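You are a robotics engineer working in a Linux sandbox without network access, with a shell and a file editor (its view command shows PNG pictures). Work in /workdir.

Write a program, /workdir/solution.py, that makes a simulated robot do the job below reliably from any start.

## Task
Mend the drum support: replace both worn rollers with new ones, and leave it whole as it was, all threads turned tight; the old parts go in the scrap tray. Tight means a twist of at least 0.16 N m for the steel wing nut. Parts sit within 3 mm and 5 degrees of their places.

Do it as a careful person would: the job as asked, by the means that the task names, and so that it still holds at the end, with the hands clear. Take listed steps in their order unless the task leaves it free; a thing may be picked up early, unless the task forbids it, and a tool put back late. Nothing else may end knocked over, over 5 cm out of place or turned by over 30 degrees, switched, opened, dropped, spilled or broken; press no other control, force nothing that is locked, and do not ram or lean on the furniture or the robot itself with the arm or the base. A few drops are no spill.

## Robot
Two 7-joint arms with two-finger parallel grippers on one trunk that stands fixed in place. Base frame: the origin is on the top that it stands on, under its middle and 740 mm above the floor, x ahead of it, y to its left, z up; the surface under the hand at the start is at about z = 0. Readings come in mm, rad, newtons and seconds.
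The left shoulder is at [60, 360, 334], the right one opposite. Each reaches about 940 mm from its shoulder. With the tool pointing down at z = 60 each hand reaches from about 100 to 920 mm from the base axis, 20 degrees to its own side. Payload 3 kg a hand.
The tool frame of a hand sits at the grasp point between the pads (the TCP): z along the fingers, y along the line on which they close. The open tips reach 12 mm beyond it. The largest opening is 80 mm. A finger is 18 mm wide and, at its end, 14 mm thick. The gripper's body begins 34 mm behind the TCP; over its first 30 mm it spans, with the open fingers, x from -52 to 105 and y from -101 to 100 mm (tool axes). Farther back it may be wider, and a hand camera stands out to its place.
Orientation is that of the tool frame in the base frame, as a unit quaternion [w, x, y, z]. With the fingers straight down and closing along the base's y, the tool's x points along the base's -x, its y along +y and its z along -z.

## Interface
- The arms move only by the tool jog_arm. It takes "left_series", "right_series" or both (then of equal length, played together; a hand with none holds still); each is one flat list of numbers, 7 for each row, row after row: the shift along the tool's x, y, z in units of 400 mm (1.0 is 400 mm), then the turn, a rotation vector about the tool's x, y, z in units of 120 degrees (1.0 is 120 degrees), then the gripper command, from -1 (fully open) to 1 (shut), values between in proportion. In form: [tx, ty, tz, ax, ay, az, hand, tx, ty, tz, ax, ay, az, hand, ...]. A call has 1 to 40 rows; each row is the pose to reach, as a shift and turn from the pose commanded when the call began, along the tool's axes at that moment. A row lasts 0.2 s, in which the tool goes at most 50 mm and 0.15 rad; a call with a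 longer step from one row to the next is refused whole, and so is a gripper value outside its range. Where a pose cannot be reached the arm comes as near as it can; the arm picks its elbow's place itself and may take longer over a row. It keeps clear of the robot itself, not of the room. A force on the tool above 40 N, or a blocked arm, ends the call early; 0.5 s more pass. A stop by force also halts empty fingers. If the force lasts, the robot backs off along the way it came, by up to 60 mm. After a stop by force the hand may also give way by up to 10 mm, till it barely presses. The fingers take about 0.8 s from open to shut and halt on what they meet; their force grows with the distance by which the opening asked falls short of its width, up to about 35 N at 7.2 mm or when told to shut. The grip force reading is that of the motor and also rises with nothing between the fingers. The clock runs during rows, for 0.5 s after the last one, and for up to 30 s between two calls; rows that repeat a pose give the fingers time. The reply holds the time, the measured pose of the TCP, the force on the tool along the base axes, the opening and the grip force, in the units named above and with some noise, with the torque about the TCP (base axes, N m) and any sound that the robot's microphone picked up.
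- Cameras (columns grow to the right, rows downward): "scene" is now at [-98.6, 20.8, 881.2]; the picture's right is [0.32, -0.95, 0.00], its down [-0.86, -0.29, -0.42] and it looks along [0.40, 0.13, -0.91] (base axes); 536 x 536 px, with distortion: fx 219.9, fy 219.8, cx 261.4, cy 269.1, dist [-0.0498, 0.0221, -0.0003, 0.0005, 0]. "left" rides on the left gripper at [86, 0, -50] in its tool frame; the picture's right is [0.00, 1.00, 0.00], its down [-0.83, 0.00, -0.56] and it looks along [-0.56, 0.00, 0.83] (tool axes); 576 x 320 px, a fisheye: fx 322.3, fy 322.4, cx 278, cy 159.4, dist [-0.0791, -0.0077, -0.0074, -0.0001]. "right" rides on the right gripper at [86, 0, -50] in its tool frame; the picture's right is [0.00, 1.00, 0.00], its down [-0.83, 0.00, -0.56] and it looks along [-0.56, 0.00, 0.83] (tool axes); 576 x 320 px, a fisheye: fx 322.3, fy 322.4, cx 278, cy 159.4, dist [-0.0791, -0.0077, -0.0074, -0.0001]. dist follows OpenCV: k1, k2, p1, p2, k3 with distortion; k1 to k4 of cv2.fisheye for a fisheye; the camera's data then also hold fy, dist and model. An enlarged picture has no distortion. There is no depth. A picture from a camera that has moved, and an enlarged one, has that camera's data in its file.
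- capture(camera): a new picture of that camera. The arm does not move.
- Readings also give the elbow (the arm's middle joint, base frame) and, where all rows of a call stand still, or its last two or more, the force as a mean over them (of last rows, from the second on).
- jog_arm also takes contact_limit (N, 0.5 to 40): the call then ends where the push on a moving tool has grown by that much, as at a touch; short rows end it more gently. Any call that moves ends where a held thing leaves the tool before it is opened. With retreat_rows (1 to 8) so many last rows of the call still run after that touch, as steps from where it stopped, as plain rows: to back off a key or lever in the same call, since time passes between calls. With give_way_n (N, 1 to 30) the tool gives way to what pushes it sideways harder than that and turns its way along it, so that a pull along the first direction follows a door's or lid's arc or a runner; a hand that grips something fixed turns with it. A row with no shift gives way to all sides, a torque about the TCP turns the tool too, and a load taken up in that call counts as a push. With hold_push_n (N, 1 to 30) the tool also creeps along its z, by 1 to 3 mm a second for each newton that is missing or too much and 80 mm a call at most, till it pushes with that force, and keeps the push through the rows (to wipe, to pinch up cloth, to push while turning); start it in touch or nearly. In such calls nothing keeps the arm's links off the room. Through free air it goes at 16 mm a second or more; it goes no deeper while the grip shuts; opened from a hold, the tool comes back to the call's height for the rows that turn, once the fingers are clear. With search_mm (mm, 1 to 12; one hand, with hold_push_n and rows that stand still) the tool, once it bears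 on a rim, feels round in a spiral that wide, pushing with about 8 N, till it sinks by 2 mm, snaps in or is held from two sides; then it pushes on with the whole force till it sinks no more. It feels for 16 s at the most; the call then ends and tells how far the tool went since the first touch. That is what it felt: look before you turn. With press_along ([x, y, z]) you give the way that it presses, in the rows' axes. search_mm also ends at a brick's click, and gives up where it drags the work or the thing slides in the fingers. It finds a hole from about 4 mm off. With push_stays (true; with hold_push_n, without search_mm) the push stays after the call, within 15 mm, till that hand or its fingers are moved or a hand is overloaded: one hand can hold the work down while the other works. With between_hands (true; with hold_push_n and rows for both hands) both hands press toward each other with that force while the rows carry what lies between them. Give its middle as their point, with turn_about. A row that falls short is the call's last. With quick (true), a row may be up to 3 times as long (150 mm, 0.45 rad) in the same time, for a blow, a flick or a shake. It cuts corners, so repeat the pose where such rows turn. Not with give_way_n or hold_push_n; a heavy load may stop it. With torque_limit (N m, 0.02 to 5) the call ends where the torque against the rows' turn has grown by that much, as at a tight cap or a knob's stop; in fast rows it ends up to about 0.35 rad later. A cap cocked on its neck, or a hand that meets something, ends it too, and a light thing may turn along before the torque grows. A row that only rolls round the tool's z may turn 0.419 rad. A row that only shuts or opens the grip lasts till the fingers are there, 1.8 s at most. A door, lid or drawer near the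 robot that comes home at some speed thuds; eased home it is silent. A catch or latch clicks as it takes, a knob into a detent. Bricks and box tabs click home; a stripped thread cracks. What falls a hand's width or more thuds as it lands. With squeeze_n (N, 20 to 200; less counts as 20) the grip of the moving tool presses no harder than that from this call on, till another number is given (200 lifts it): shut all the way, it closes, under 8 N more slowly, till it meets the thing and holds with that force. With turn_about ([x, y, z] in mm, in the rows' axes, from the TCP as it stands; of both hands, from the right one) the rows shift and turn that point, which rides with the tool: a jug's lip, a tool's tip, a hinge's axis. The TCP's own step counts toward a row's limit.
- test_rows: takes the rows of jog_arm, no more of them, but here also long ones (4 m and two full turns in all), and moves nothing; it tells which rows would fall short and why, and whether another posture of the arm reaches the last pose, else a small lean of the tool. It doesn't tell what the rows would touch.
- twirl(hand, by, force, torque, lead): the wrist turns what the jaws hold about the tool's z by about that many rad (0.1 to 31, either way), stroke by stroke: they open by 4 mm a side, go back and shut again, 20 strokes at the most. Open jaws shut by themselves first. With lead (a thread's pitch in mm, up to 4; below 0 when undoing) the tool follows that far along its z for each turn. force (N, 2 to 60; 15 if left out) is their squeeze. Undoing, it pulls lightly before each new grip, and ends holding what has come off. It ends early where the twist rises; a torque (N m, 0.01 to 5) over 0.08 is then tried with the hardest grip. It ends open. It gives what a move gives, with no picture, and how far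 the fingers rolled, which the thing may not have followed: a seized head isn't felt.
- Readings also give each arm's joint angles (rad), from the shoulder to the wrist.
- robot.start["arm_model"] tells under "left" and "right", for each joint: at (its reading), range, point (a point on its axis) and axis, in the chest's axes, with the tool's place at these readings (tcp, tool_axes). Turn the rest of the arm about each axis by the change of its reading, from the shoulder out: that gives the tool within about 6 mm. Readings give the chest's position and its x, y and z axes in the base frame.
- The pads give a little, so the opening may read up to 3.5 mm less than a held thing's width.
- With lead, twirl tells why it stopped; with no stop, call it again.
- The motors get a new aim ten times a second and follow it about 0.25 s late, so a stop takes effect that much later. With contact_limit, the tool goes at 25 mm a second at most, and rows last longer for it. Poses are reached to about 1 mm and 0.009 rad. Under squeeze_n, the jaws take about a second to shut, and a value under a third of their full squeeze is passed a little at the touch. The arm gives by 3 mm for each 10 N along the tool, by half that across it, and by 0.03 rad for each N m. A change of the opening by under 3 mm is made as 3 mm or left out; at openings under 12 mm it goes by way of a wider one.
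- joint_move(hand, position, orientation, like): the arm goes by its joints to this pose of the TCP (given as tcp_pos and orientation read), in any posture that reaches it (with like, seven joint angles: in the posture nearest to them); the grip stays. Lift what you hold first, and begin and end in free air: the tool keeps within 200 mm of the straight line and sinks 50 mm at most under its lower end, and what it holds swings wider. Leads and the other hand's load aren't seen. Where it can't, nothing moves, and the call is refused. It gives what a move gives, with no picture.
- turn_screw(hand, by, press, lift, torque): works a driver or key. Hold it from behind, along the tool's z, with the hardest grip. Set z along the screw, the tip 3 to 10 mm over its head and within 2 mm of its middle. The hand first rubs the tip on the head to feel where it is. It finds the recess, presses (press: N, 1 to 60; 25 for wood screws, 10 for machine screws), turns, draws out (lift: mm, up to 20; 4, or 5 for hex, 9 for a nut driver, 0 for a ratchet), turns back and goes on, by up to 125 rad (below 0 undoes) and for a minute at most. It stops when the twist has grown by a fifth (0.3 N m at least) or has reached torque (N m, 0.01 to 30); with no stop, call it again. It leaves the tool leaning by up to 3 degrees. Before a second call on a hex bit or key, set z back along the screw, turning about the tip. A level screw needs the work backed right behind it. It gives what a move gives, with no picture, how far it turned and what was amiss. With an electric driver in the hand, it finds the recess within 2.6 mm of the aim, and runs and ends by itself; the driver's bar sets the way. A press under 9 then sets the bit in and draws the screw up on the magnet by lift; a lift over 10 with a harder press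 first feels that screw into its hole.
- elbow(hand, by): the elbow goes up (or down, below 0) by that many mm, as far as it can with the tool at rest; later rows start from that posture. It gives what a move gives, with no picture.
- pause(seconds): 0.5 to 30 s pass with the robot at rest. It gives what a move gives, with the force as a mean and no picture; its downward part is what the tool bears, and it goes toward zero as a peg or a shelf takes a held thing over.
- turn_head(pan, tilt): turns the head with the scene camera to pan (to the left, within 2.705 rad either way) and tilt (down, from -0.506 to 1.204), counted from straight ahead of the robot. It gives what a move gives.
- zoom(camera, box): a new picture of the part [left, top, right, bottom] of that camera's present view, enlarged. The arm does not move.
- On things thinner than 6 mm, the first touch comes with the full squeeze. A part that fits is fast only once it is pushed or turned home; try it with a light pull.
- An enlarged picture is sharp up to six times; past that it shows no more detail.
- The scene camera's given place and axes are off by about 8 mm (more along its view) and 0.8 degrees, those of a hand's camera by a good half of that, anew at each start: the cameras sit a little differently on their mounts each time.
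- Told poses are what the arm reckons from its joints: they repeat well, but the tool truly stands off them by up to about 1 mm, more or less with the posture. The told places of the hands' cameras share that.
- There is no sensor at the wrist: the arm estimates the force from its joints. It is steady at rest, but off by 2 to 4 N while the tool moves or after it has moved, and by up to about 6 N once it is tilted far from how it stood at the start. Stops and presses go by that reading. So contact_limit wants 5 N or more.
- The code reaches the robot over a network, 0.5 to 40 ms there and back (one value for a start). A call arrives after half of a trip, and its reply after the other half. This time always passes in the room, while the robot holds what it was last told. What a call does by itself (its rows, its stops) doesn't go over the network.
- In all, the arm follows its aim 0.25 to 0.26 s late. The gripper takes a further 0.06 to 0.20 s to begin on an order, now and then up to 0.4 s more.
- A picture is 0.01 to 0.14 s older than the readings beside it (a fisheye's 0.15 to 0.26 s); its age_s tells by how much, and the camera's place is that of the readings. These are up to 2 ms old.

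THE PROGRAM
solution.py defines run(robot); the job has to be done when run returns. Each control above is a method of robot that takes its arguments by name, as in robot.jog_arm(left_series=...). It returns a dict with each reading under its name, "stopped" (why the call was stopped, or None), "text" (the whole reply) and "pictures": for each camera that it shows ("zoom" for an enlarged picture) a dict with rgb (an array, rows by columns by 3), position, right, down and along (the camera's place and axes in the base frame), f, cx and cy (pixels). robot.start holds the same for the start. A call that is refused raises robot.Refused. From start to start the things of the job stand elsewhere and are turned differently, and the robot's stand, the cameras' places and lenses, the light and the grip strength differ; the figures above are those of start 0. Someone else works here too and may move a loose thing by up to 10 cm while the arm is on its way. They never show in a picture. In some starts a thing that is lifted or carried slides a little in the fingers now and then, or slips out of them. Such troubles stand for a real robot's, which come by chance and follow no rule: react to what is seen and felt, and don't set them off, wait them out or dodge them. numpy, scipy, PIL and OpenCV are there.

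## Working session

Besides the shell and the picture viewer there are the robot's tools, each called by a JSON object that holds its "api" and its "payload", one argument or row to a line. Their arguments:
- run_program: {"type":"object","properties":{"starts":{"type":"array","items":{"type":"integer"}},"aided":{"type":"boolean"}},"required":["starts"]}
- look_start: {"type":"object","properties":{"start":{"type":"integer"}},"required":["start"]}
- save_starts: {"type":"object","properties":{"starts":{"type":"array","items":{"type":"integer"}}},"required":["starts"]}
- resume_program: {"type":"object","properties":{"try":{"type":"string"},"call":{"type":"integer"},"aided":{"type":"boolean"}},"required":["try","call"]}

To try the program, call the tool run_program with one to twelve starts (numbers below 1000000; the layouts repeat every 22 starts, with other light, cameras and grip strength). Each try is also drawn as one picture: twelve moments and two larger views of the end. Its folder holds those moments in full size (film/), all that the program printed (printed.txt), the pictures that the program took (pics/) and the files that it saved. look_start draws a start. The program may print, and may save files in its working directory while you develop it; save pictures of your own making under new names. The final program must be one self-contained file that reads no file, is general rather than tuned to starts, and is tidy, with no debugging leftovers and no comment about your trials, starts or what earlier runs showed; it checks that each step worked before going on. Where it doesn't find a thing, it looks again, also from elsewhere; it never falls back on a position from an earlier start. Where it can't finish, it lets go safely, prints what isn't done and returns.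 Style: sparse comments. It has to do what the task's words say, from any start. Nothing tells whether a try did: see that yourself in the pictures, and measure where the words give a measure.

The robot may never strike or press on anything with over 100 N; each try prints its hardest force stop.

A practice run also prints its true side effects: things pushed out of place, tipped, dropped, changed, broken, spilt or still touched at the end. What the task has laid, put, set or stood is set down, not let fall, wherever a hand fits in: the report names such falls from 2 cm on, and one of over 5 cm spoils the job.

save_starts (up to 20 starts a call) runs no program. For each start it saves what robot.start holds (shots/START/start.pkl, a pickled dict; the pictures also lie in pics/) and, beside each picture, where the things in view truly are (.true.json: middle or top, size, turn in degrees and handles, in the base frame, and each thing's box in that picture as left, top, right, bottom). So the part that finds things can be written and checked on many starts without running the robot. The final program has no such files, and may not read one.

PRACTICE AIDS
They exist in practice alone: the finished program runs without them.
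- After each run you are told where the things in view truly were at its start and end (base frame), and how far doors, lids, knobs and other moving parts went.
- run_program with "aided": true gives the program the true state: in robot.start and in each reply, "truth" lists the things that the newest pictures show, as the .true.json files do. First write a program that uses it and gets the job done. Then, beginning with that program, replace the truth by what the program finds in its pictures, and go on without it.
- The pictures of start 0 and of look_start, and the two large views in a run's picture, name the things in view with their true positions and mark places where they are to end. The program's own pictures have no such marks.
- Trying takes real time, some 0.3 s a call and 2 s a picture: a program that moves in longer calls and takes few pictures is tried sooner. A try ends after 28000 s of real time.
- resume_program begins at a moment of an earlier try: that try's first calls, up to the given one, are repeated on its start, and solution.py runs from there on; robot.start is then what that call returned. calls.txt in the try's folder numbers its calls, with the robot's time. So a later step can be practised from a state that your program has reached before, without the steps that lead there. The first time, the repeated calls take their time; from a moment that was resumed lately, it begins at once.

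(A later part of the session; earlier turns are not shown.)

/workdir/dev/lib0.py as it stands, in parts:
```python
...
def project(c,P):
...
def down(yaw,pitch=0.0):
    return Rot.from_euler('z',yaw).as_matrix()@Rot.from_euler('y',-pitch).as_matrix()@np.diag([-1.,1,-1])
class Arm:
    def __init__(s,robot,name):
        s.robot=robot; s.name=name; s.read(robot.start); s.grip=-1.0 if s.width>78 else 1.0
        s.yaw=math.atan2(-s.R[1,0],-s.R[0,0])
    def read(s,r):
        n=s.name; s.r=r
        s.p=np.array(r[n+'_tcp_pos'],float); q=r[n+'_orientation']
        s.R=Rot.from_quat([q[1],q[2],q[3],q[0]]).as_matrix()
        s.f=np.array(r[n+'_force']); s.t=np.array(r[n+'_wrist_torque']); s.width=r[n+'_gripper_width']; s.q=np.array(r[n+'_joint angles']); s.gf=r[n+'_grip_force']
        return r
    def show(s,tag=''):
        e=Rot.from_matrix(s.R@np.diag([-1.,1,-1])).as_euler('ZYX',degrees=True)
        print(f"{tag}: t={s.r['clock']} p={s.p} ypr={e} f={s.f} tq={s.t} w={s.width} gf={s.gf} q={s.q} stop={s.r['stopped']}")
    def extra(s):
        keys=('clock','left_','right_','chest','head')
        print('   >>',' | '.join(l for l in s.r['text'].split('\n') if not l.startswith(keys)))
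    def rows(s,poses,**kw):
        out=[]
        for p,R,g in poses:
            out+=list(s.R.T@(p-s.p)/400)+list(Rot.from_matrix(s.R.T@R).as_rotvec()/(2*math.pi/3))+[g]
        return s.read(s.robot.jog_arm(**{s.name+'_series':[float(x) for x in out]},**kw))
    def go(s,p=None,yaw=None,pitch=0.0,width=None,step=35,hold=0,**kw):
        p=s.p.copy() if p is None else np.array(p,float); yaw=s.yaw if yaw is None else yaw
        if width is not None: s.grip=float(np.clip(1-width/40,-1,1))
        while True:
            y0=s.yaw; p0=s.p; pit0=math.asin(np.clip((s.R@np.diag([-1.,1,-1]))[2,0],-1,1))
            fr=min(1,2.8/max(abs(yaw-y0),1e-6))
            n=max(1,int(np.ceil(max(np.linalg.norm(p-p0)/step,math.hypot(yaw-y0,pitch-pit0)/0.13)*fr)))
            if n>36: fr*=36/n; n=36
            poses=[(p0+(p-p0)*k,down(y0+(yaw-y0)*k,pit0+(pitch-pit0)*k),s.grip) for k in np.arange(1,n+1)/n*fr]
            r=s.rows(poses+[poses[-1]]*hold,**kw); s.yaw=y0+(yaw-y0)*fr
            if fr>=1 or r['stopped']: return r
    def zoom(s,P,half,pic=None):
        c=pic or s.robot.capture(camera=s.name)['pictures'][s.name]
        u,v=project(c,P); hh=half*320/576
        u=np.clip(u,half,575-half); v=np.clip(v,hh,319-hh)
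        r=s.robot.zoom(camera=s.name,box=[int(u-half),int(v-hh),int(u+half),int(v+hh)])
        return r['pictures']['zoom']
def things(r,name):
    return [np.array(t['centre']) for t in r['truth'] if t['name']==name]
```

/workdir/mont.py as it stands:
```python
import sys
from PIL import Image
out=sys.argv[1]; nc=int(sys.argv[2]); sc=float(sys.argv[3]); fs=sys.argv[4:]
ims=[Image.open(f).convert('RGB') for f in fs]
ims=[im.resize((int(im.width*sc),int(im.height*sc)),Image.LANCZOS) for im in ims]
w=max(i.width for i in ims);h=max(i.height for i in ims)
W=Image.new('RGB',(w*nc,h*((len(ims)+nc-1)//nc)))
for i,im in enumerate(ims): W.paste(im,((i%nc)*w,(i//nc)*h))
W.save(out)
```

View /tmp/m.png

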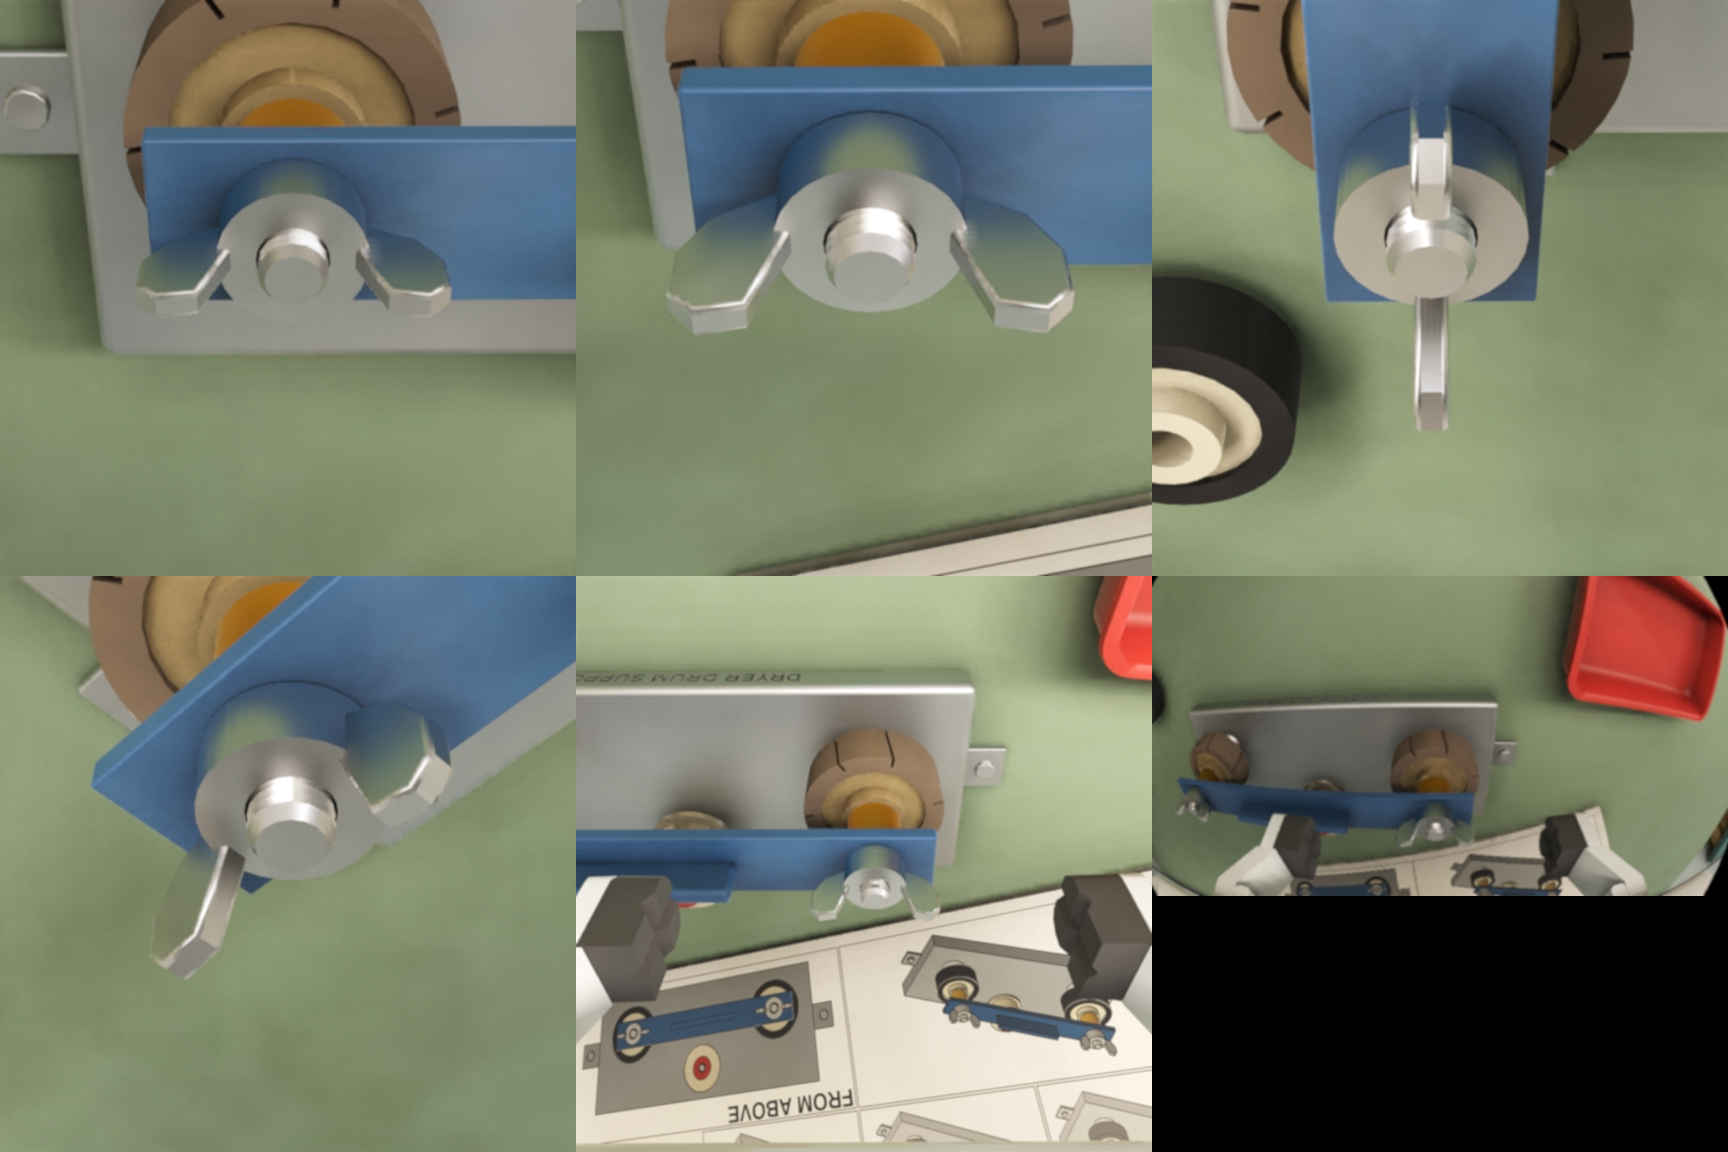

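```bash
cd /workdir; cat > dev/e2.py <<'E'
def run(robot):
    L=Arm(robot,'left'); R=Arm(robot,'right')
    R.go([400,-230,380])
    cp=L.p.copy(); cR=L.R.copy()
    def mv(p,Rm,hold=0,g=-1,tag='',n=None,**kw):
        nonlocal cp,cR
        p=np.array(p,float); rv=Rot.from_matrix(cR.T@Rm).as_rotvec(); d=cR.T@(p-cp)
        n=n or max(1,int(np.ceil(max(np.linalg.norm(d)/35,np.linalg.norm(rv)/.13))))
        out=[]
        for k in list(range(1,n+1))+[n]*hold: out+=list(d*k/n/400)+list(rv*k/n/2.0943951)+[g]
        t0=L.r['clock']
        L.read(robot.jog_arm(left_series=[float(x) for x in out],**kw)); cp=p; cR=Rm
        print(tag,'dt %.1f'%(L.r['clock']-t0),'err',L.p-p,np.degrees(Rot.from_matrix(L.R@Rm.T).as_rotvec()),'f',L.f,L.t,L.r['stopped'])
    Rm=down(math.radians(-45))
    P=np.array([279.4,116.4,180])
    mv(P,Rm,tag='far')
    for k in range(3): mv(P,Rm,tag='still')
    mv(P,Rm,hold=10,tag='still10')
    for k in range(1,7): mv(P+[0.5*k,0,0],Rm,tag='x.5')
    for k in range(3):
        mv(P+[100,100,0],Rm,tag='away'); mv(P,Rm,tag='back'); mv(P-[0,0,40],Rm,tag='down');mv(P,Rm,tag='up')
    for k in range(2):
        mv(P-[0,0,40],Rm,tag='downslow',n=10,hold=3);mv(P,Rm,tag='up',n=10,hold=3)
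    for k in range(2):
        mv(P,down(math.radians(-200)),tag='roll',n=8); mv(P,Rm,tag='rollback',n=8)
    L.yaw=math.radians(-45)
    for w in (80,30):
        L.go(width=w); L.show('w')
        L.zoom(L.p+L.R@[0,w/2,0],50)
    L.go([330,250,250],yaw=math.radians(-10),width=50)
    R.go([330,20,260],yaw=math.radians(70),pitch=0.6); R.show('R')
    R.zoom(L.p,60)
    R.zoom(L.p+[0,0,80],250)
E
cat dev/lib0.py dev/e2.py > solution.py
```

```text
(no output)
```

{"api": "run_program", "payload": {
  "starts": [0]
}}

```text
start 0: the program ran to its end; ended at 58 s after 44 calls; force stops 0; side effects: none; picture: runs/005_start0/film.png
truly, at the start (base frame, mm): new roller middle [149.0, 72.0, 15.0], turned -81.0 degrees; spacer sleeve middle [407.0, 244.0, 67.0], turned -135.0 degrees; new roller middle [124.0, -123.0, 15.0], turned -153.0 degrees; spacer sleeve middle [279.0, 117.0, 67.0], turned -135.0 degrees; tie bar middle [343.0, 180.0, 86.0], turned -135.0 degrees; idler pulley middle [375.0, 148.0, 37.0], turned -135.0 degrees; steel wing nut middle [407.0, 244.0, 92.0], turned -135.0 degrees; steel wing nut middle [279.0, 117.0, 92.0], turned -135.0 degrees; pulley clip middle [375.0, 148.0, 52.0], turned -135.0 degrees; worn roller middle [407.0, 244.0, 43.0], turned -135.0 degrees; worn roller middle [279.0, 117.0, 43.0], turned -135.0 degrees; drum scrap top [457.0, 442.0, 4.0], turned -140.0 degrees; drum support leaflet middle [583.0, 77.0, 133.0], turned -117.0 degrees; scrap tray middle [457.0, 442.0, 18.0], turned -140.0 degrees
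truly, at the end (base frame, mm): new roller middle [149.0, 72.0, 15.0], turned -81.0 degrees; spacer sleeve middle [407.0, 244.0, 67.0], turned -135.0 degrees; new roller middle [124.0, -123.0, 15.0], turned -153.0 degrees; spacer sleeve middle [279.0, 117.0, 67.0], turned -135.0 degrees; tie bar middle [343.0, 180.0, 86.0], turned -135.0 degrees; idler pulley middle [375.0, 148.0, 37.0], turned -135.0 degrees; steel wing nut middle [407.0, 244.0, 92.0], turned -135.0 degrees; steel wing nut middle [279.0, 117.0, 92.0], turned -135.0 degrees; pulley clip middle [375.0, 148.0, 52.0], turned -135.0 degrees; worn roller middle [407.0, 244.0, 43.0], turned -135.0 degrees; worn roller middle [279.0, 117.0, 43.0], turned -135.0 degrees; drum scrap top [457.0, 442.0, 4.0], turned -140.0 degrees; drum support leaflet middle [583.0, 77.0, 133.0], turned -117.0 degrees; scrap tray middle [457.0, 442.0, 18.0], turned -140.0 degrees
0.2 -0.6] [ 0.    0.   -0.18] f [-0.5 -1.8  0.9] [ 0.04 -0.06 -0.01] None
away dt 1.5 err [ 1.   0.5 -0.4] [-0.11  0.04 -0.18] f [-2.3 -1.8  1. ] [ 0.07 -0.45 -0.08] None
back dt 1.5 err [ 0.2  0.5 -0.4] [ 0.17 -0.19 -0.03] f [-0.4 -1.  -1. ] [ 0.14 -0.03 -0.13] None
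down dt 0.9 err [ 0.5  0.1 -0.3] [ 0.04  0.11 -0.18] f [ 0.4 -0.3  0.7] [-0.07 -0.05 -0.05] None
up dt 0.9 err [-0.2  0.6 -0.1] [-0.04 -0.11 -0.18] f [-0.9  0.1 -1.2] [-0.05 -0.22 -0.03] None
away dt 1.5 err [0.4 1.2 0.2] [-0.17  0.19 -0.18] f [-1.5 -0.6 -0.6] [ 0.02 -0.13  0.  ] None
back dt 1.5 err [ 0.3 -0.1 -0.6] [ 0.17 -0.19 -0.03] f [0.5 1.6 0.4] [-0.17  0.05 -0.03] None
down dt 0.9 err [ 0.5  0.1 -0.9] [ 0.04  0.11 -0.18] f [0.  0.1 1.8] [ 0.02 -0.17  0.08] None
up dt 0.9 err [0.1 0.3 0.4] [-0.04 -0.11 -0.18] f [ 0.7 -0.4 -1.5] [-0.04 -0.02 -0.13] None
away dt 1.5 err [1.1 0.1 0. ] [-0.17  0.19 -0.28] f [-1.2  0.  -0.1] [-0.01 -0.29  0.04] None
back dt 1.5 err [ 0.5  0.1 -0.7] [ 0.17 -0.19 -0.03] f [1.4 0.6 1.5] [-0.04  0.1  -0.04] None
down dt 1.0 err [ 0.3  0.3 -0.2] [ 0.11 -0.04 -0.13] f [-0.5 -1.1  2.5] [ 0.11 -0.14 -0.04] None
up dt 0.9 err [ 0.5  0.1 -0.2] [-0.04 -0.11 -0.13] f [ 0.7  1.  -0.7] [-0.2  -0.01 -0.15] None
downslow dt 3.1 err [ 0.5 -0.1 -0.6] [ 0.11 -0.04 -0.13] f [-0.7  0.9  2.1] [-0.12 -0.13 -0.07] None
up dt 3.1 err [ 0.6 -0.1 -0.5] [ 0.11 -0.04 -0.13] f [0.3 0.8 0.2] [-0.14  0.06 -0.03] None
downslow dt 3.1 err [0.8 0.5 0. ] [ 0.11 -0.04 -0.13] f [ 0.5 -1.1  1.9] [0.   0.   0.07] None
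up dt 3.1 err [ 0.5  0.3 -0.4] [ 0.11 -0.04 -0.13] f [ 0.4 -0.2 -1. ] [ 0.01  0.04 -0.11] None
roll dt 2.1 err [ 0.6 -0.2 -0.8] [-0.11  0.02 -0.39] f [-0.4 -0.7  1.3] [-0.06 -0.02  0.01] None
rollback dt 2.1 err [ 0.5  0.3 -0.5] [-0.11  0.04  0.44] f [0.3 0.  0. ] [-0.04  0.03 -0.01] None
roll dt 2.1 err [ 0.6 -0.2  0. ] [-0.02 -0.11 -0.51] f [-0.7 -0.1 -0.5] [-0.02 -0.12 -0.04] None
rollback dt 2.1 err [ 0.3  0.7 -0.7] [0.04 0.11 0.59] f [-0.5  0.   1.2] [-0.02 -0.07 -0.05] None
w: t=51.3 p=[279.8 117.  179.3] ypr=[-45.65  -0.17   0.19] f=[-0.3 -0.6  1. ] tq=[-0.02 -0.03 -0.06] w=80.0 gf=0.2 q=[ 0.37 -0.44  0.56  2.92  0.39  0.64 -0.23] stop=None
w: t=52.6 p=[279.8 117.1 179.2] ypr=[-45.03   0.23  -0.34] f=[-0.7 -0.6  1.4] tq=[ 0.03  0.07 -0.07] w=30.2 gf=0.0 q=[ 0.37 -0.44  0.56  2.92  0.39  0.64 -0.23] stop=None
R: t=57.7 p=[330.   19.9 260.1] ypr=[ 69.66 -34.4    0.16] f=[-0.1 -0.6 -0.7] tq=[-0.08  0.14 -0.12] w=80.0 gf=0.0 q=[ 1.49 -0.3  -0.52  2.81  0.33  0.02 -0.6 ] stop=None
```

```bash
cd /workdir; d=$(ls -d runs/* | tail -1); head -24 $d/printed.txt | cut -c1-200; python3 mont.py /tmp/m.png 4 0.8 $d/pics/*zoom*.png
```

```text
far dt 6.3 err [ 0.1  0.3 -0.1] [ 0.11 -0.04 -0.18] f [-1.   0.4  0.3] [-0.11 -0.14 -0.03] None
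still dt 0.7 err [-0.3  0.2 -0.6] [ 0.    0.   -0.18] f [-0.7  0.4  0.3] [-0.06 -0.12  0.04] None
still dt 0.7 err [-0.3  0.2 -0.6] [ 0.    0.   -0.18] f [-0.8  0.4  0.3] [-0.06 -0.13  0.05] None
still dt 0.7 err [-0.3  0.2 -0.6] [ 0.    0.   -0.18] f [-0.9  0.4  0.3] [-0.08 -0.14  0.03] None
still10 dt 2.7 err [-0.3  0.2 -0.6] [ 0.    0.   -0.18] f [-0.9  0.4  0.2] [-0.06 -0.13  0.05] None
x.5 dt 0.7 err [ 0.2  0.3 -0.7] [ 0.    0.   -0.18] f [-0.7  0.2  0.5] [-0.01 -0.11 -0.01] None
x.5 dt 0.7 err [ 0.6  0.7 -0.7] [ 0.    0.   -0.18] f [-0.5 -0.7  1.1] [-0.01 -0.07  0.03] None
x.5 dt 0.7 err [ 0.1  0.6 -0.7] [ 0.    0.   -0.18] f [-0.6 -0.7  1. ] [-0.01 -0.08  0.02] None
x.5 dt 0.7 err [ 0.8  0.2 -0.6] [ 0.    0.   -0.18] f [-0.3 -1.3  0.9] [-0.02 -0.02  0.02] None
x.5 dt 0.7 err [ 0.3  0.2 -0.6] [ 0.    0.   -0.18] f [-0.4 -1.3  1. ] [-0.03 -0.03  0.  ] None
x.5 dt 0.7 err [ 0.8  0.2 -0.6] [ 0.    0.   -0.18] f [-0.5 -1.8  0.9] [ 0.04 -0.06 -0.01] None
away dt 1.5 err [ 1.   0.5 -0.4] [-0.11  0.04 -0.18] f [-2.3 -1.8  1. ] [ 0.07 -0.45 -0.08] None
back dt 1.5 err [ 0.2  0.5 -0.4] [ 0.17 -0.19 -0.03] f [-0.4 -1.  -1. ] [ 0.14 -0.03 -0.13] None
down dt 0.9 err [ 0.5  0.1 -0.3] [ 0.04  0.11 -0.18] f [ 0.4 -0.3  0.7] [-0.07 -0.05 -0.05] None
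up dt 0.9 err [-0.2  0.6 -0.1] [-0.04 -0.11 -0.18] f [-0.9  0.1 -1.2] [-0.05 -0.22 -0.03] None
away dt 1.5 err [0.4 1.2 0.2] [-0.17  0.19 -0.18] f [-1.5 -0.6 -0.6] [ 0.02 -0.13  0.  ] None
back dt 1.5 err [ 0.3 -0.1 -0.6] [ 0.17 -0.19 -0.03] f [0.5 1.6 0.4] [-0.17  0.05 -0.03] None
down dt 0.9 err [ 0.5  0.1 -0.9] [ 0.04  0.11 -0.18] f [0.  0.1 1.8] [ 0.02 -0.17  0.08] None
up dt 0.9 err [0.1 0.3 0.4] [-0.04 -0.11 -0.18] f [ 0.7 -0.4 -1.5] [-0.04 -0.02 -0.13] None
away dt 1.5 err [1.1 0.1 0. ] [-0.17  0.19 -0.28] f [-1.2  0.  -0.1] [-0.01 -0.29  0.04] None
back dt 1.5 err [ 0.5  0.1 -0.7] [ 0.17 -0.19 -0.03] f [1.4 0.6 1.5] [-0.04  0.1  -0.04] None
down dt 1.0 err [ 0.3  0.3 -0.2] [ 0.11 -0.04 -0.13] f [-0.5 -1.1  2.5] [ 0.11 -0.14 -0.04] None
up dt 0.9 err [ 0.5  0.1 -0.2] [-0.04 -0.11 -0.13] f [ 0.7  1.  -0.7] [-0.2  -0.01 -0.15] None
downslow dt 3.1 err [ 0.5 -0.1 -0.6] [ 0.11 -0.04 -0.13] f [-0.7  0.9  2.1] [-0.12 -0.13 -0.07] None
```

View /tmp/m.png

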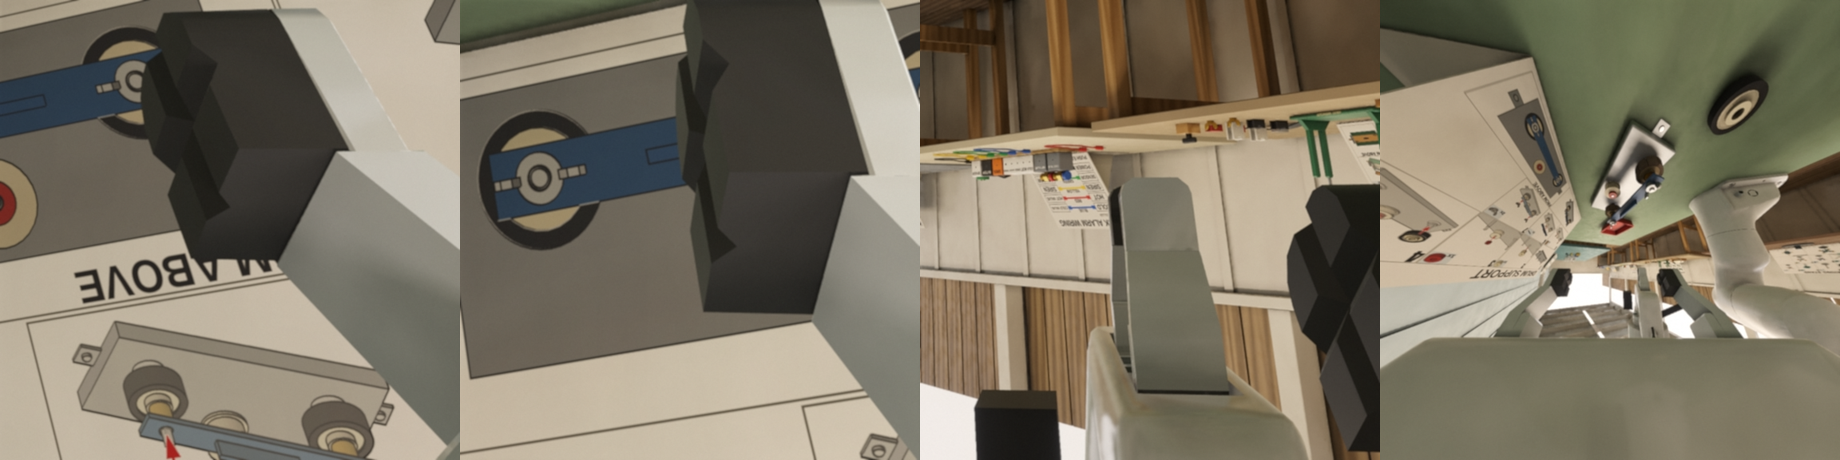

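```bash
cd /workdir; python3 - <<'E'
s=open('dev/lib0.py').read()
a=s.index('class Arm'); b=s.index('def things')
s=s[:a]+'''class Arm:
    def __init__(s,robot,name):
        s.robot=robot; s.name=name; s.read(robot.start); s.grip=-1.0 if s.width>78 else 1.0
        s.sync()
    def sync(s):
        s.cp=s.p.copy(); s.cR=s.R.copy(); 
        s.yaw=math.atan2(-s.R[1,0],-s.R[0,0])
        ref=(-s.q[0]+s.q[6]) if s.name=='left' else (s.q[0]-s.q[6])
        s.yaw=ref+(s.yaw-ref+math.pi)%(2*math.pi)-math.pi
        s.pitch=math.asin(np.clip(-s.R[2,0],-1,1))
    def read(s,r):
        n=s.name; s.r=r
        s.p=np.array(r[n+'_tcp_pos'],float); q=r[n+'_orientation']
        s.R=Rot.from_quat([q[1],q[2],q[3],q[0]]).as_matrix()
        s.f=np.array(r[n+'_force']); s.t=np.array(r[n+'_wrist_torque']); s.width=r[n+'_gripper_width']; s.q=np.array(r[n+'_joint angles']); s.gf=r[n+'_grip_force']
        return r
    def show(s,tag=''):
        e=Rot.from_matrix(s.R@np.diag([-1.,1,-1])).as_euler('ZYX',degrees=True)
        keys=('clock','left','right','chest','head')
        ex=' | '.join(l for l in s.r['text'].split('\\n') if not l.startswith(keys))
        print(f"{tag}: t={s.r['clock']} p={s.p} e={s.p-s.cp} ypr={e.round(1)} f={s.f} tq={s.t} w={s.width} gf={s.gf} {s.r['stopped'] or ''} {ex}")
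    def rows(s,poses,**kw):
        out=[]
        for p,y,pit,g in poses:
            R=down(y,pit)
            out+=list(s.cR.T@(p-s.cp)/400)+list(Rot.from_matrix(s.cR.T@R).as_rotvec()/(2*math.pi/3))+[g]
        r=s.read(s.robot.jog_arm(**{s.name+'_series':[float(x) for x in out]},**kw))
        if r['stopped'] or 'hold_push_n' in kw or 'give_way_n' in kw: s.sync()
        else: s.cp=np.array(p,float); s.cR=R; s.yaw=y; s.pitch=pit
        return r
    def go(s,p=None,yaw=None,pitch=0.0,width=None,step=35,turn=0.13,hold=0,**kw):
        p=s.cp.copy() if p is None else np.array(p,float); yaw=s.yaw if yaw is None else yaw
        if width is not None: s.grip=float(np.clip(1-width/40,-1,1))
        while True:
            y0=s.yaw; p0=s.cp; pit0=s.pitch
            fr=min(1,3.1/max(abs(yaw-y0),1e-6))
            n=max(1,int(np.ceil(max(np.linalg.norm(p-p0)/step,math.hypot(yaw-y0,pitch-pit0)/turn)*fr)))
            if n>36: fr*=36/n; n=36
            poses=[(p0+(p-p0)*k,y0+(yaw-y0)*k,pit0+(pitch-pit0)*k,s.grip) for k in np.arange(1,n+1)/n*fr]
            r=s.rows(poses+[poses[-1]]*hold,**kw)
            if fr>=1 or r['stopped']: return r
    def zoom(s,P,half,pic=None):
        c=pic or s.robot.capture(camera=s.name)['pictures'][s.name]
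        u,v=project(c,P); hh=min(half,20)
        u=np.clip(u,half,575-half); v=np.clip(v,hh,319-hh)
        r=s.robot.zoom(camera=s.name,box=[int(u-half),int(v-hh),int(u+half),int(v+hh)])
        s.tr=r.get('truth')
        return r['pictures']['zoom']
rad=math.radians
def tr(arm,name):
    t=arm.robot.capture(camera=arm.name).get('truth') or []
    print('   truth',[(x['centre'],x['yaw'],x['tilt']) for x in t if x['name']==name])
'''+s[b:]
open('dev/lib0.py','w').write(s)
E
cat > dev/e3.py <<'E'
def run(robot):
    L=Arm(robot,'left'); R=Arm(robot,'right')
    R.go([400,-230,380])
    A=np.array([279.4,116.4,0]); B=np.array([406.6,243.6,0]); Z=np.array([0,0,1.])
    L.go(A+150*Z,rad(-135),width=56); L.show('above')
    z=95
    L.go(A+z*Z,step=15); L.show('down')
    L.go(width=0); L.show('shut')
    L.zoom(L.p,90)
    for k in range(6):
        L.go(yaw=rad(-135+3*(k+1)),hold=2); L.show('turn')
    tr(L,'steel wing nut')
    L.go(A+(z+.7)*Z,rad(45),turn=0.14); L.show('half')
    tr(L,'steel wing nut')
    for k in range(8):
        L.go(width=56); L.go(yaw=rad(-135),turn=.4); L.go(width=0); L.show('regrip')
        L.go(L.cp+.75*Z,rad(45),turn=.14); L.show('half')
        if k%2: tr(L,'steel wing nut')
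    L.zoom(L.p,90)
E
cat dev/lib0.py dev/e3.py > solution.py
```

```text
(no output)
```

{"api": "run_program", "payload": {
  "starts": [0],
  "aided": true
}}

```text
start 0: the program ran to its end; ended at 111 s after 69 calls; force stops 0; side effects: drum nut is still touched; picture: runs/006_start0/film.png
truly, at the start (base frame, mm): new roller middle [149.0, 72.0, 15.0], turned -81.0 degrees; spacer sleeve middle [407.0, 244.0, 67.0], turned -135.0 degrees; new roller middle [124.0, -123.0, 15.0], turned -153.0 degrees; spacer sleeve middle [279.0, 117.0, 67.0], turned -135.0 degrees; tie bar middle [343.0, 180.0, 86.0], turned -135.0 degrees; idler pulley middle [375.0, 148.0, 37.0], turned -135.0 degrees; steel wing nut middle [407.0, 244.0, 92.0], turned -135.0 degrees; steel wing nut middle [279.0, 117.0, 92.0], turned -135.0 degrees; pulley clip middle [375.0, 148.0, 52.0], turned -135.0 degrees; worn roller middle [407.0, 244.0, 43.0], turned -135.0 degrees; worn roller middle [279.0, 117.0, 43.0], turned -135.0 degrees; drum scrap top [457.0, 442.0, 4.0], turned -140.0 degrees; drum support leaflet middle [583.0, 77.0, 133.0], turned -117.0 degrees; scrap tray middle [457.0, 442.0, 18.0], turned -140.0 degrees
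truly, at the end (base frame, mm): new roller middle [149.0, 72.0, 15.0], turned -81.0 degrees; spacer sleeve middle [407.0, 244.0, 67.0], turned -135.0 degrees; new roller middle [124.0, -123.0, 15.0], turned -153.0 degrees; spacer sleeve middle [279.0, 117.0, 67.0], turned -135.0 degrees; tie bar middle [343.0, 180.0, 86.0], turned -135.0 degrees; idler pulley middle [375.0, 148.0, 37.0], turned -135.0 degrees; steel wing nut middle [407.0, 244.0, 92.0], turned -135.0 degrees; steel wing nut middle [279.0, 117.0, 99.0], turned 23.0 degrees; pulley clip middle [375.0, 148.0, 52.0], turned -135.0 degrees; worn roller middle [407.0, 244.0, 43.0], turned -135.0 degrees; worn roller middle [279.0, 117.0, 43.0], turned -135.0 degrees; drum scrap top [457.0, 442.0, 4.0], turned -140.0 degrees; drum support leaflet middle [583.0, 77.0, 133.0], turned -117.0 degrees; scrap tray middle [457.0, 442.0, 18.0], turned -140.0 degrees
  0.3 -0.7] ypr=[-135.     0.1   -0.1] f=[-1.1  2.9  0.4] tq=[-0.01  0.06 -0.1 ] w=19.7 gf=35.1  
half: t=31.7 p=[279.2 116.7  95.7] e=[-0.2   0.3  -0.75] ypr=[45.2  0.1  0. ] f=[-4.6 -1.5  1.2] tq=[ 0.04 -0.07 -0.05] w=19.7 gf=35.0  
regrip: t=37.1 p=[279.4 117.   95.7] e=[ 0.    0.6  -0.75] ypr=[-135.     0.    -0.1] f=[-1.3  1.2  2.4] tq=[ 0.04 -0.07  0.01] w=19.7 gf=35.1  
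half: t=42.9 p=[279.  116.4  96.4] e=[-0.4  0.  -0.8] ypr=[45.3  0.1 -0.1] f=[-4.8 -1.9 -1.7] tq=[-0.09  0.   -0.06] w=19.7 gf=35.0  
   truth [([407.0, 244.0, 92.0], -135.0, 0), ([279.0, 117.0, 95.0], 22.0, 0)]
regrip: t=48.5 p=[279.3 116.9  96.2] e=[-0.1  0.5 -1. ] ypr=[-135.    -0.     0.1] f=[-0.8  1.2  1.5] tq=[ 0.01  0.08 -0.05] w=19.7 gf=34.7  
half: t=54.3 p=[279.2 116.7  96.9] e=[-0.2   0.3  -1.05] ypr=[45.1  0.1  0. ] f=[-2.6 -3.1  0.1] tq=[ 0.03  0.01 -0.03] w=19.7 gf=34.9  
regrip: t=59.9 p=[279.4 116.9  97.3] e=[ 0.    0.5  -0.65] ypr=[-135.     0.    -0.1] f=[0.2 0.3 1. ] tq=[ 0.03  0.05 -0.13] w=19.7 gf=34.5  
half: t=65.8 p=[279.1 116.5  98. ] e=[-0.3  0.1 -0.7] ypr=[45.2  0.   0. ] f=[-5.7 -1.8  0.2] tq=[-0.07 -0.14 -0.17] w=19.7 gf=35.2  
   truth [([407.0, 244.0, 92.0], -135.0, 0), ([279.0, 117.0, 96.0], 23.0, 0)]
regrip: t=71.4 p=[279.6 117.2  98. ] e=[ 0.2  0.8 -0.7] ypr=[-134.8    0.     0. ] f=[-0.9  1.5  0.4] tq=[ 0.05  0.   -0.01] w=19.7 gf=35.1  
half: t=77.2 p=[278.8 116.5  98.6] e=[-0.6   0.1  -0.85] ypr=[45.2 -0.   0.1] f=[-4.4 -3.   0.4] tq=[ 0.03 -0.03 -0.07] w=19.7 gf=35.0  
regrip: t=82.9 p=[279.5 117.   98.4] e=[ 0.1   0.6  -1.05] ypr=[-135.     0.1    0. ] f=[-2.3  0.8  0.3] tq=[ 0.12 -0.04 -0.08] w=19.7 gf=34.5  
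half: t=88.8 p=[279.2 116.6  99.2] e=[-0.2  0.2 -1. ] ypr=[45.  -0.   0.1] f=[-3.5 -1.1  2.5] tq=[ 0.03 -0.01 -0.12] w=19.7 gf=35.0  
   truth [([407.0, 244.0, 92.0], -135.0, 0), ([279.0, 117.0, 98.0], 23.0, 0)]
regrip: t=94.4 p=[279.5 116.8  99. ] e=[ 0.1  0.4 -1.2] ypr=[-135.1   -0.1   -0.1] f=[-2.5  1.5  1.3] tq=[ 0.   -0.1  -0.08] w=19.7 gf=34.9  
half: t=100.2 p=[279.  116.8  99.8] e=[-0.4   0.4  -1.15] ypr=[45.2 -0.   0.1] f=[-3.5 -1.4  0.7] tq=[ 0.04 -0.06 -0.09] w=19.7 gf=35.2  
regrip: t=105.3 p=[279.2 116.8 100.3] e=[-0.2   0.4  -0.65] ypr=[-135.2   -0.1   -0.1] f=[-4.5 -3.2  1.5] tq=[ 0.04 -0.05 -0.1 ] w=19.7 gf=35.4  
half: t=111.1 p=[279.4 116.9 101.2] e=[ 0.   0.5 -0.5] ypr=[44.9  0.1 -0.1] f=[-1.6 -0.1 -0.8] tq=[-0.02 -0.25 -0.18] w=19.7 gf=35.1  
   truth [([407.0, 244.0, 92.0], -135.0, 0), ([279.0, 117.0, 99.0], 23.0, 0)]
```

```bash
cd /workdir; d=$(ls -d runs/* | tail -1); head -22 $d/printed.txt | cut -c1-250; python3 mont.py /tmp/m.png 4 0.8 $d/pics/*zoom*.png
```

```text
above: t=6.8 p=[279.  116.6 149. ] e=[-0.4  0.2 -1. ] ypr=[-135.     0.1   -0.2] f=[0.5 0.9 0.7] tq=[-0.09  0.03  0.02] w=56.0 gf=0.1  
down: t=8.1 p=[279.9 116.1  94.6] e=[ 0.5 -0.3 -0.4] ypr=[-134.8    0.1    0. ] f=[-0.7 -0.2  2.1] tq=[ 0.01 -0.21 -0.01] w=56.0 gf=0.1  
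shut: t=9.2 p=[279.6 116.9  94.2] e=[ 0.2  0.5 -0.8] ypr=[-134.8    0.1    0. ] f=[-1.2  1.   0.9] tq=[ 0.   -0.16  0.04] w=21.0 gf=34.7  
turn: t=10.3 p=[279.6 116.9  94.2] e=[ 0.2  0.5 -0.8] ypr=[-132.2    0.1    0. ] f=[0.2 0.5 1.1] tq=[-0.15 -0.08 -0.08] w=21.0 gf=34.8  
turn: t=11.4 p=[279.6 117.   94.3] e=[ 0.2  0.6 -0.7] ypr=[-129.1    0.3   -0. ] f=[-0.3 -1.   0.1] tq=[ 0.13 -0.13 -0.04] w=21.0 gf=35.1  
turn: t=12.6 p=[279.5 117.   94.3] e=[ 0.1  0.6 -0.7] ypr=[-126.2    0.3    0. ] f=[-1.1 -0.5  1.4] tq=[ 0.01 -0.19  0.02] w=20.8 gf=35.4  
turn: t=13.7 p=[279.5 116.9  94.3] e=[ 0.1  0.5 -0.7] ypr=[-123.     0.3    0. ] f=[ 0.5 -0.7  1.2] tq=[-0.03  0.1  -0.18] w=20.6 gf=35.2  
turn: t=14.8 p=[279.4 116.8  94.3] e=[ 0.   0.4 -0.7] ypr=[-119.8    0.3    0. ] f=[-0.6  0.6  1.5] tq=[-0.06 -0.18  0.04] w=20.2 gf=35.3  
turn: t=15.9 p=[279.4 116.7  94.3] e=[ 0.   0.3 -0.7] ypr=[-116.9    0.2   -0. ] f=[ 0.  -0.4  1. ] tq=[-0.02 -0.1  -0.04] w=20.0 gf=35.4  
   truth [([407.0, 244.0, 92.0], -135.0, 0), ([279.0, 117.0, 92.0], -135.0, 0)]
half: t=20.6 p=[279.3 116.6  95.2] e=[-0.1  0.2 -0.5] ypr=[45.1  0.1  0. ] f=[-3.8 -2.2  1.3] tq=[ 0.06 -0.09 -0.08] w=19.7 gf=35.4  
   truth [([407.0, 244.0, 92.0], -135.0, 0), ([279.0, 117.0, 93.0], 22.0, 0)]
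regrip: t=25.9 p=[279.4 116.7  95. ] e=[ 0.   0.3 -0.7] ypr=[-135.     0.1   -0.1] f=[-1.1  2.9  0.4] tq=[-0.01  0.06 -0.1 ] w=19.7 gf=35.1  
half: t=31.7 p=[279.2 116.7  95.7] e=[-0.2   0.3  -0.75] ypr=[45.2  0.1  0. ] f=[-4.6 -1.5  1.2] tq=[ 0.04 -0.07 -0.05] w=19.7 gf=35.0  
regrip: t=37.1 p=[279.4 117.   95.7] e=[ 0.    0.6  -0.75] ypr=[-135.     0.    -0.1] f=[-1.3  1.2  2.4] tq=[ 0.04 -0.07  0.01] w=19.7 gf=35.1  
half: t=42.9 p=[279.  116.4  96.4] e=[-0.4  0.  -0.8] ypr=[45.3  0.1 -0.1] f=[-4.8 -1.9 -1.7] tq=[-0.09  0.   -0.06] w=19.7 gf=35.0  
   truth [([407.0, 244.0, 92.0], -135.0, 0), ([279.0, 117.0, 95.0], 22.0, 0)]
regrip: t=48.5 p=[279.3 116.9  96.2] e=[-0.1  0.5 -1. ] ypr=[-135.    -0.     0.1] f=[-0.8  1.2  1.5] tq=[ 0.01  0.08 -0.05] w=19.7 gf=34.7  
half: t=54.3 p=[279.2 116.7  96.9] e=[-0.2   0.3  -1.05] ypr=[45.1  0.1  0. ] f=[-2.6 -3.1  0.1] tq=[ 0.03  0.01 -0.03] w=19.7 gf=34.9  
regrip: t=59.9 p=[279.4 116.9  97.3] e=[ 0.    0.5  -0.65] ypr=[-135.     0.    -0.1] f=[0.2 0.3 1. ] tq=[ 0.03  0.05 -0.13] w=19.7 gf=34.5  
half: t=65.8 p=[279.1 116.5  98. ] e=[-0.3  0.1 -0.7] ypr=[45.2  0.   0. ] f=[-5.7 -1.8  0.2] tq=[-0.07 -0.14 -0.17] w=19.7 gf=35.2  
   truth [([407.0, 244.0, 92.0], -135.0, 0), ([279.0, 117.0, 96.0], 23.0, 0)]
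```

View /tmp/m.png

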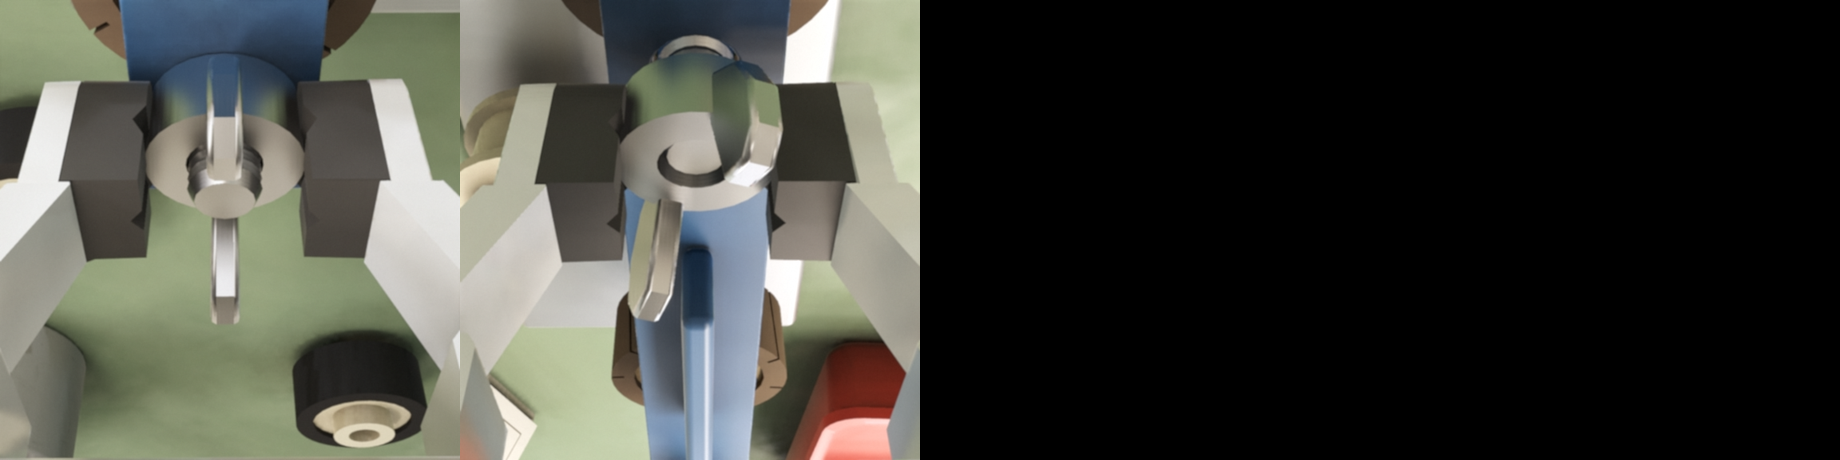

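```bash
cd /workdir; cat > dev/e4.py <<'E'
def nut(arm,P):
    t=arm.robot.capture(camera=arm.name).get('truth') or []
    return [(x['centre'],x['yaw'],x['tilt']) for x in t if x['name']=='steel wing nut' and np.linalg.norm(np.array(x['centre'][:2])-P[:2])<60]
def run(robot):
    L=Arm(robot,'left'); R=Arm(robot,'right')
    R.go([400,-230,380])
    A=np.array([279.4,116.4,0]); B=np.array([406.6,243.6,0]); Z=np.array([0,0,1.])
    y0=-135+22.5
    L.go(A+150*Z,rad(y0),width=56)
    z=95.5
    L.go(A+z*Z,step=15)
    L.go(width=0)
    def s(tag): print(tag,'yaw cmd %.1f meas %.1f'%(math.degrees(L.yaw),math.degrees(math.atan2(-L.R[1,0],-L.R[0,0]))),'tz',L.t[2],'fz',L.f[2],'w',L.width,nut(L,L.p),L.r['stopped'] or '', [l for l in L.r['text'].split('\n') if 'sound' in l or 'hear' in l])
    s('shut')
    for k in (3,6,10,15,20,30,45): L.go(yaw=rad(y0+k),hold=2); s('undo')
    for k in (30,20,10,5,0,-3,-6,-9,-12,-16,-20,-25,-30,-40,-50,-60,-70): L.go(yaw=rad(y0+k),hold=2); s('tighten')
    L.go(width=56); L.go(A+150*Z); s('open')
    L.go(B+150*Z,rad(y0)); L.go(B+z*Z,step=15); L.go(width=0)
    for k in range(30):
        r=L.go(yaw=rad(y0+180),turn=.4)
        if k>=16:
            z0=L.p[2]; p=L.cp.copy(); L.go(p+3*Z,hold=2); print(k,'pull',round(L.p[2]-z0,1),L.f[2],nut(L,L.p))
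            if L.p[2]-z0>2.2: break
            L.go(p)
        L.go(width=56); L.go(L.cp+.75*Z); L.go(yaw=rad(y0),turn=.4); L.go(width=0)
    L.go(L.cp+25*Z); L.show('lift'); L.zoom(L.p,90); print(nut(L,L.p))
E
cat dev/lib0.py dev/e4.py > solution.py
```

```text
(no output)
```

{"api": "run_program", "payload": {
  "starts": [0],
  "aided": true
}}

```text
start 0: the program ran to its end; ended at 191 s after 179 calls; force stops 0; side effects: drum nut is still touched; picture: runs/007_start0/film.png
truly, at the start (base frame, mm): new roller middle [149.0, 72.0, 15.0], turned -81.0 degrees; spacer sleeve middle [407.0, 244.0, 67.0], turned -135.0 degrees; new roller middle [124.0, -123.0, 15.0], turned -153.0 degrees; spacer sleeve middle [279.0, 117.0, 67.0], turned -135.0 degrees; tie bar middle [343.0, 180.0, 86.0], turned -135.0 degrees; idler pulley middle [375.0, 148.0, 37.0], turned -135.0 degrees; steel wing nut middle [407.0, 244.0, 92.0], turned -135.0 degrees; steel wing nut middle [279.0, 117.0, 92.0], turned -135.0 degrees; pulley clip middle [375.0, 148.0, 52.0], turned -135.0 degrees; worn roller middle [407.0, 244.0, 43.0], turned -135.0 degrees; worn roller middle [279.0, 117.0, 43.0], turned -135.0 degrees; drum scrap top [457.0, 442.0, 4.0], turned -140.0 degrees; drum support leaflet middle [583.0, 77.0, 133.0], turned -117.0 degrees; scrap tray middle [457.0, 442.0, 18.0], turned -140.0 degrees
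truly, at the end (base frame, mm): new roller middle [149.0, 72.0, 15.0], turned -81.0 degrees; spacer sleeve middle [407.0, 244.0, 67.0], turned -135.0 degrees; new roller middle [124.0, -123.0, 15.0], turned -153.0 degrees; spacer sleeve middle [279.0, 117.0, 67.0], turned -135.0 degrees; tie bar middle [343.0, 180.0, 86.0], turned -135.0 degrees; idler pulley middle [375.0, 148.0, 37.0], turned -135.0 degrees; steel wing nut middle [406.0, 244.0, 130.0], turned 45.0 degrees; steel wing nut middle [279.0, 117.0, 92.0], turned -135.0 degrees; pulley clip middle [375.0, 148.0, 52.0], turned -135.0 degrees; worn roller middle [407.0, 244.0, 43.0], turned -135.0 degrees; worn roller middle [279.0, 117.0, 43.0], turned -135.0 degrees; drum scrap top [457.0, 442.0, 4.0], turned -140.0 degrees; drum support leaflet middle [583.0, 77.0, 133.0], turned -117.0 degrees; scrap tray middle [457.0, 442.0, 18.0], turned -140.0 degrees
s -107.2 tz -0.3 fz 0.3 w 19.7 [([279.0, 117.0, 92.0], -131.0, 0)]  []
undo yaw cmd -102.5 meas -102.9 tz -0.24 fz 0.7 w 19.7 [([279.0, 117.0, 92.0], -127.0, 0)]  []
undo yaw cmd -97.5 meas -97.9 tz -0.21 fz -0.7 w 19.7 [([279.0, 117.0, 92.0], -122.0, 0)]  []
undo yaw cmd -92.5 meas -92.8 tz -0.01 fz 0.2 w 19.7 [([279.0, 117.0, 93.0], -117.0, 0)]  []
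undo yaw cmd -82.5 meas -82.3 tz 0.01 fz 0.7 w 19.7 [([279.0, 117.0, 93.0], -106.0, 0)]  []
undo yaw cmd -67.5 meas -67.4 tz 0.04 fz 1.9 w 19.7 [([279.0, 117.0, 93.0], -91.0, 0)]  []
tighten yaw cmd -82.5 meas -82.3 tz -0.15 fz 0.9 w 19.7 [([279.0, 117.0, 93.0], -106.0, 0)]  []
tighten yaw cmd -92.5 meas -92.5 tz 0.07 fz 0.6 w 19.7 [([279.0, 117.0, 93.0], -116.0, 0)]  []
tighten yaw cmd -102.5 meas -102.1 tz 0.18 fz 0.0 w 19.7 [([279.0, 117.0, 92.0], -124.0, 0)]  []
tighten yaw cmd -107.5 meas -106.8 tz 0.17 fz 0.8 w 19.7 [([279.0, 117.0, 92.0], -128.0, 0)]  []
tighten yaw cmd -112.5 meas -112.0 tz 0.25 fz 1.5 w 19.7 [([279.0, 117.0, 92.0], -133.0, 0)]  []
tighten yaw cmd -115.5 meas -114.7 tz 0.33 fz 0.7 w 19.8 [([279.0, 117.0, 92.0], -135.0, 0)]  []
tighten yaw cmd -118.5 meas -117.6 tz 0.31 fz 0.7 w 20.0 [([279.0, 117.0, 92.0], -135.0, 0)]  []
tighten yaw cmd -121.5 meas -120.7 tz 0.3 fz 0.9 w 20.3 [([279.0, 117.0, 92.0], -135.0, 0)]  []
tighten yaw cmd -124.5 meas -123.9 tz 0.25 fz 1.6 w 20.6 [([279.0, 117.0, 92.0], -135.0, 0)]  []
tighten yaw cmd -128.5 meas -128.0 tz 0.18 fz 0.7 w 21.0 [([279.0, 117.0, 92.0], -135.0, 0)]  []
tighten yaw cmd -132.5 meas -132.2 tz 0.18 fz 0.4 w 21.0 [([279.0, 117.0, 92.0], -135.0, 0)]  []
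tighten yaw cmd -137.5 meas -137.2 tz 0.01 fz 1.7 w 21.0 [([279.0, 117.0, 92.0], -135.0, 0)]  []
tighten yaw cmd -142.5 meas -142.2 tz -0.04 fz 0.4 w 21.0 [([279.0, 117.0, 92.0], -135.0, 0)]  []
tighten yaw cmd -152.5 meas -152.8 tz -0.17 fz 0.4 w 20.0 [([279.0, 117.0, 92.0], -135.0, 0)]  []
tighten yaw cmd -162.5 meas -161.9 tz 0.45 fz 1.3 w 20.0 [([279.0, 117.0, 92.0], -135.0, 0)]  []
tighten yaw cmd -172.5 meas -172.0 tz 0.25 fz 1.4 w 20.8 [([279.0, 117.0, 92.0], -135.0, 0)]  []
tighten yaw cmd -182.5 meas -179.5 tz 1.64 fz 0.1 w 21.6 [([279.0, 117.0, 92.0], -135.0, 0)]  []
open yaw cmd -182.5 meas 177.5 tz -0.08 fz -1.6 w 55.7 [([279.0, 117.0, 92.0], -135.0, 0)]  []
16 pull 3.3 -0.8 [([407.0, 244.0, 105.0], 45.0, 0)]
lift: t=191.3 p=[406.3 243.4 136.5] e=[-0.3 -0.2  1. ] ypr=[67.6  0.   0. ] f=[ 1.3  0.1 -1.1] tq=[ 0.03 -0.03 -0.12] w=19.4 gf=35.0  
[([406.0, 244.0, 130.0], 45.0, 0)]
```

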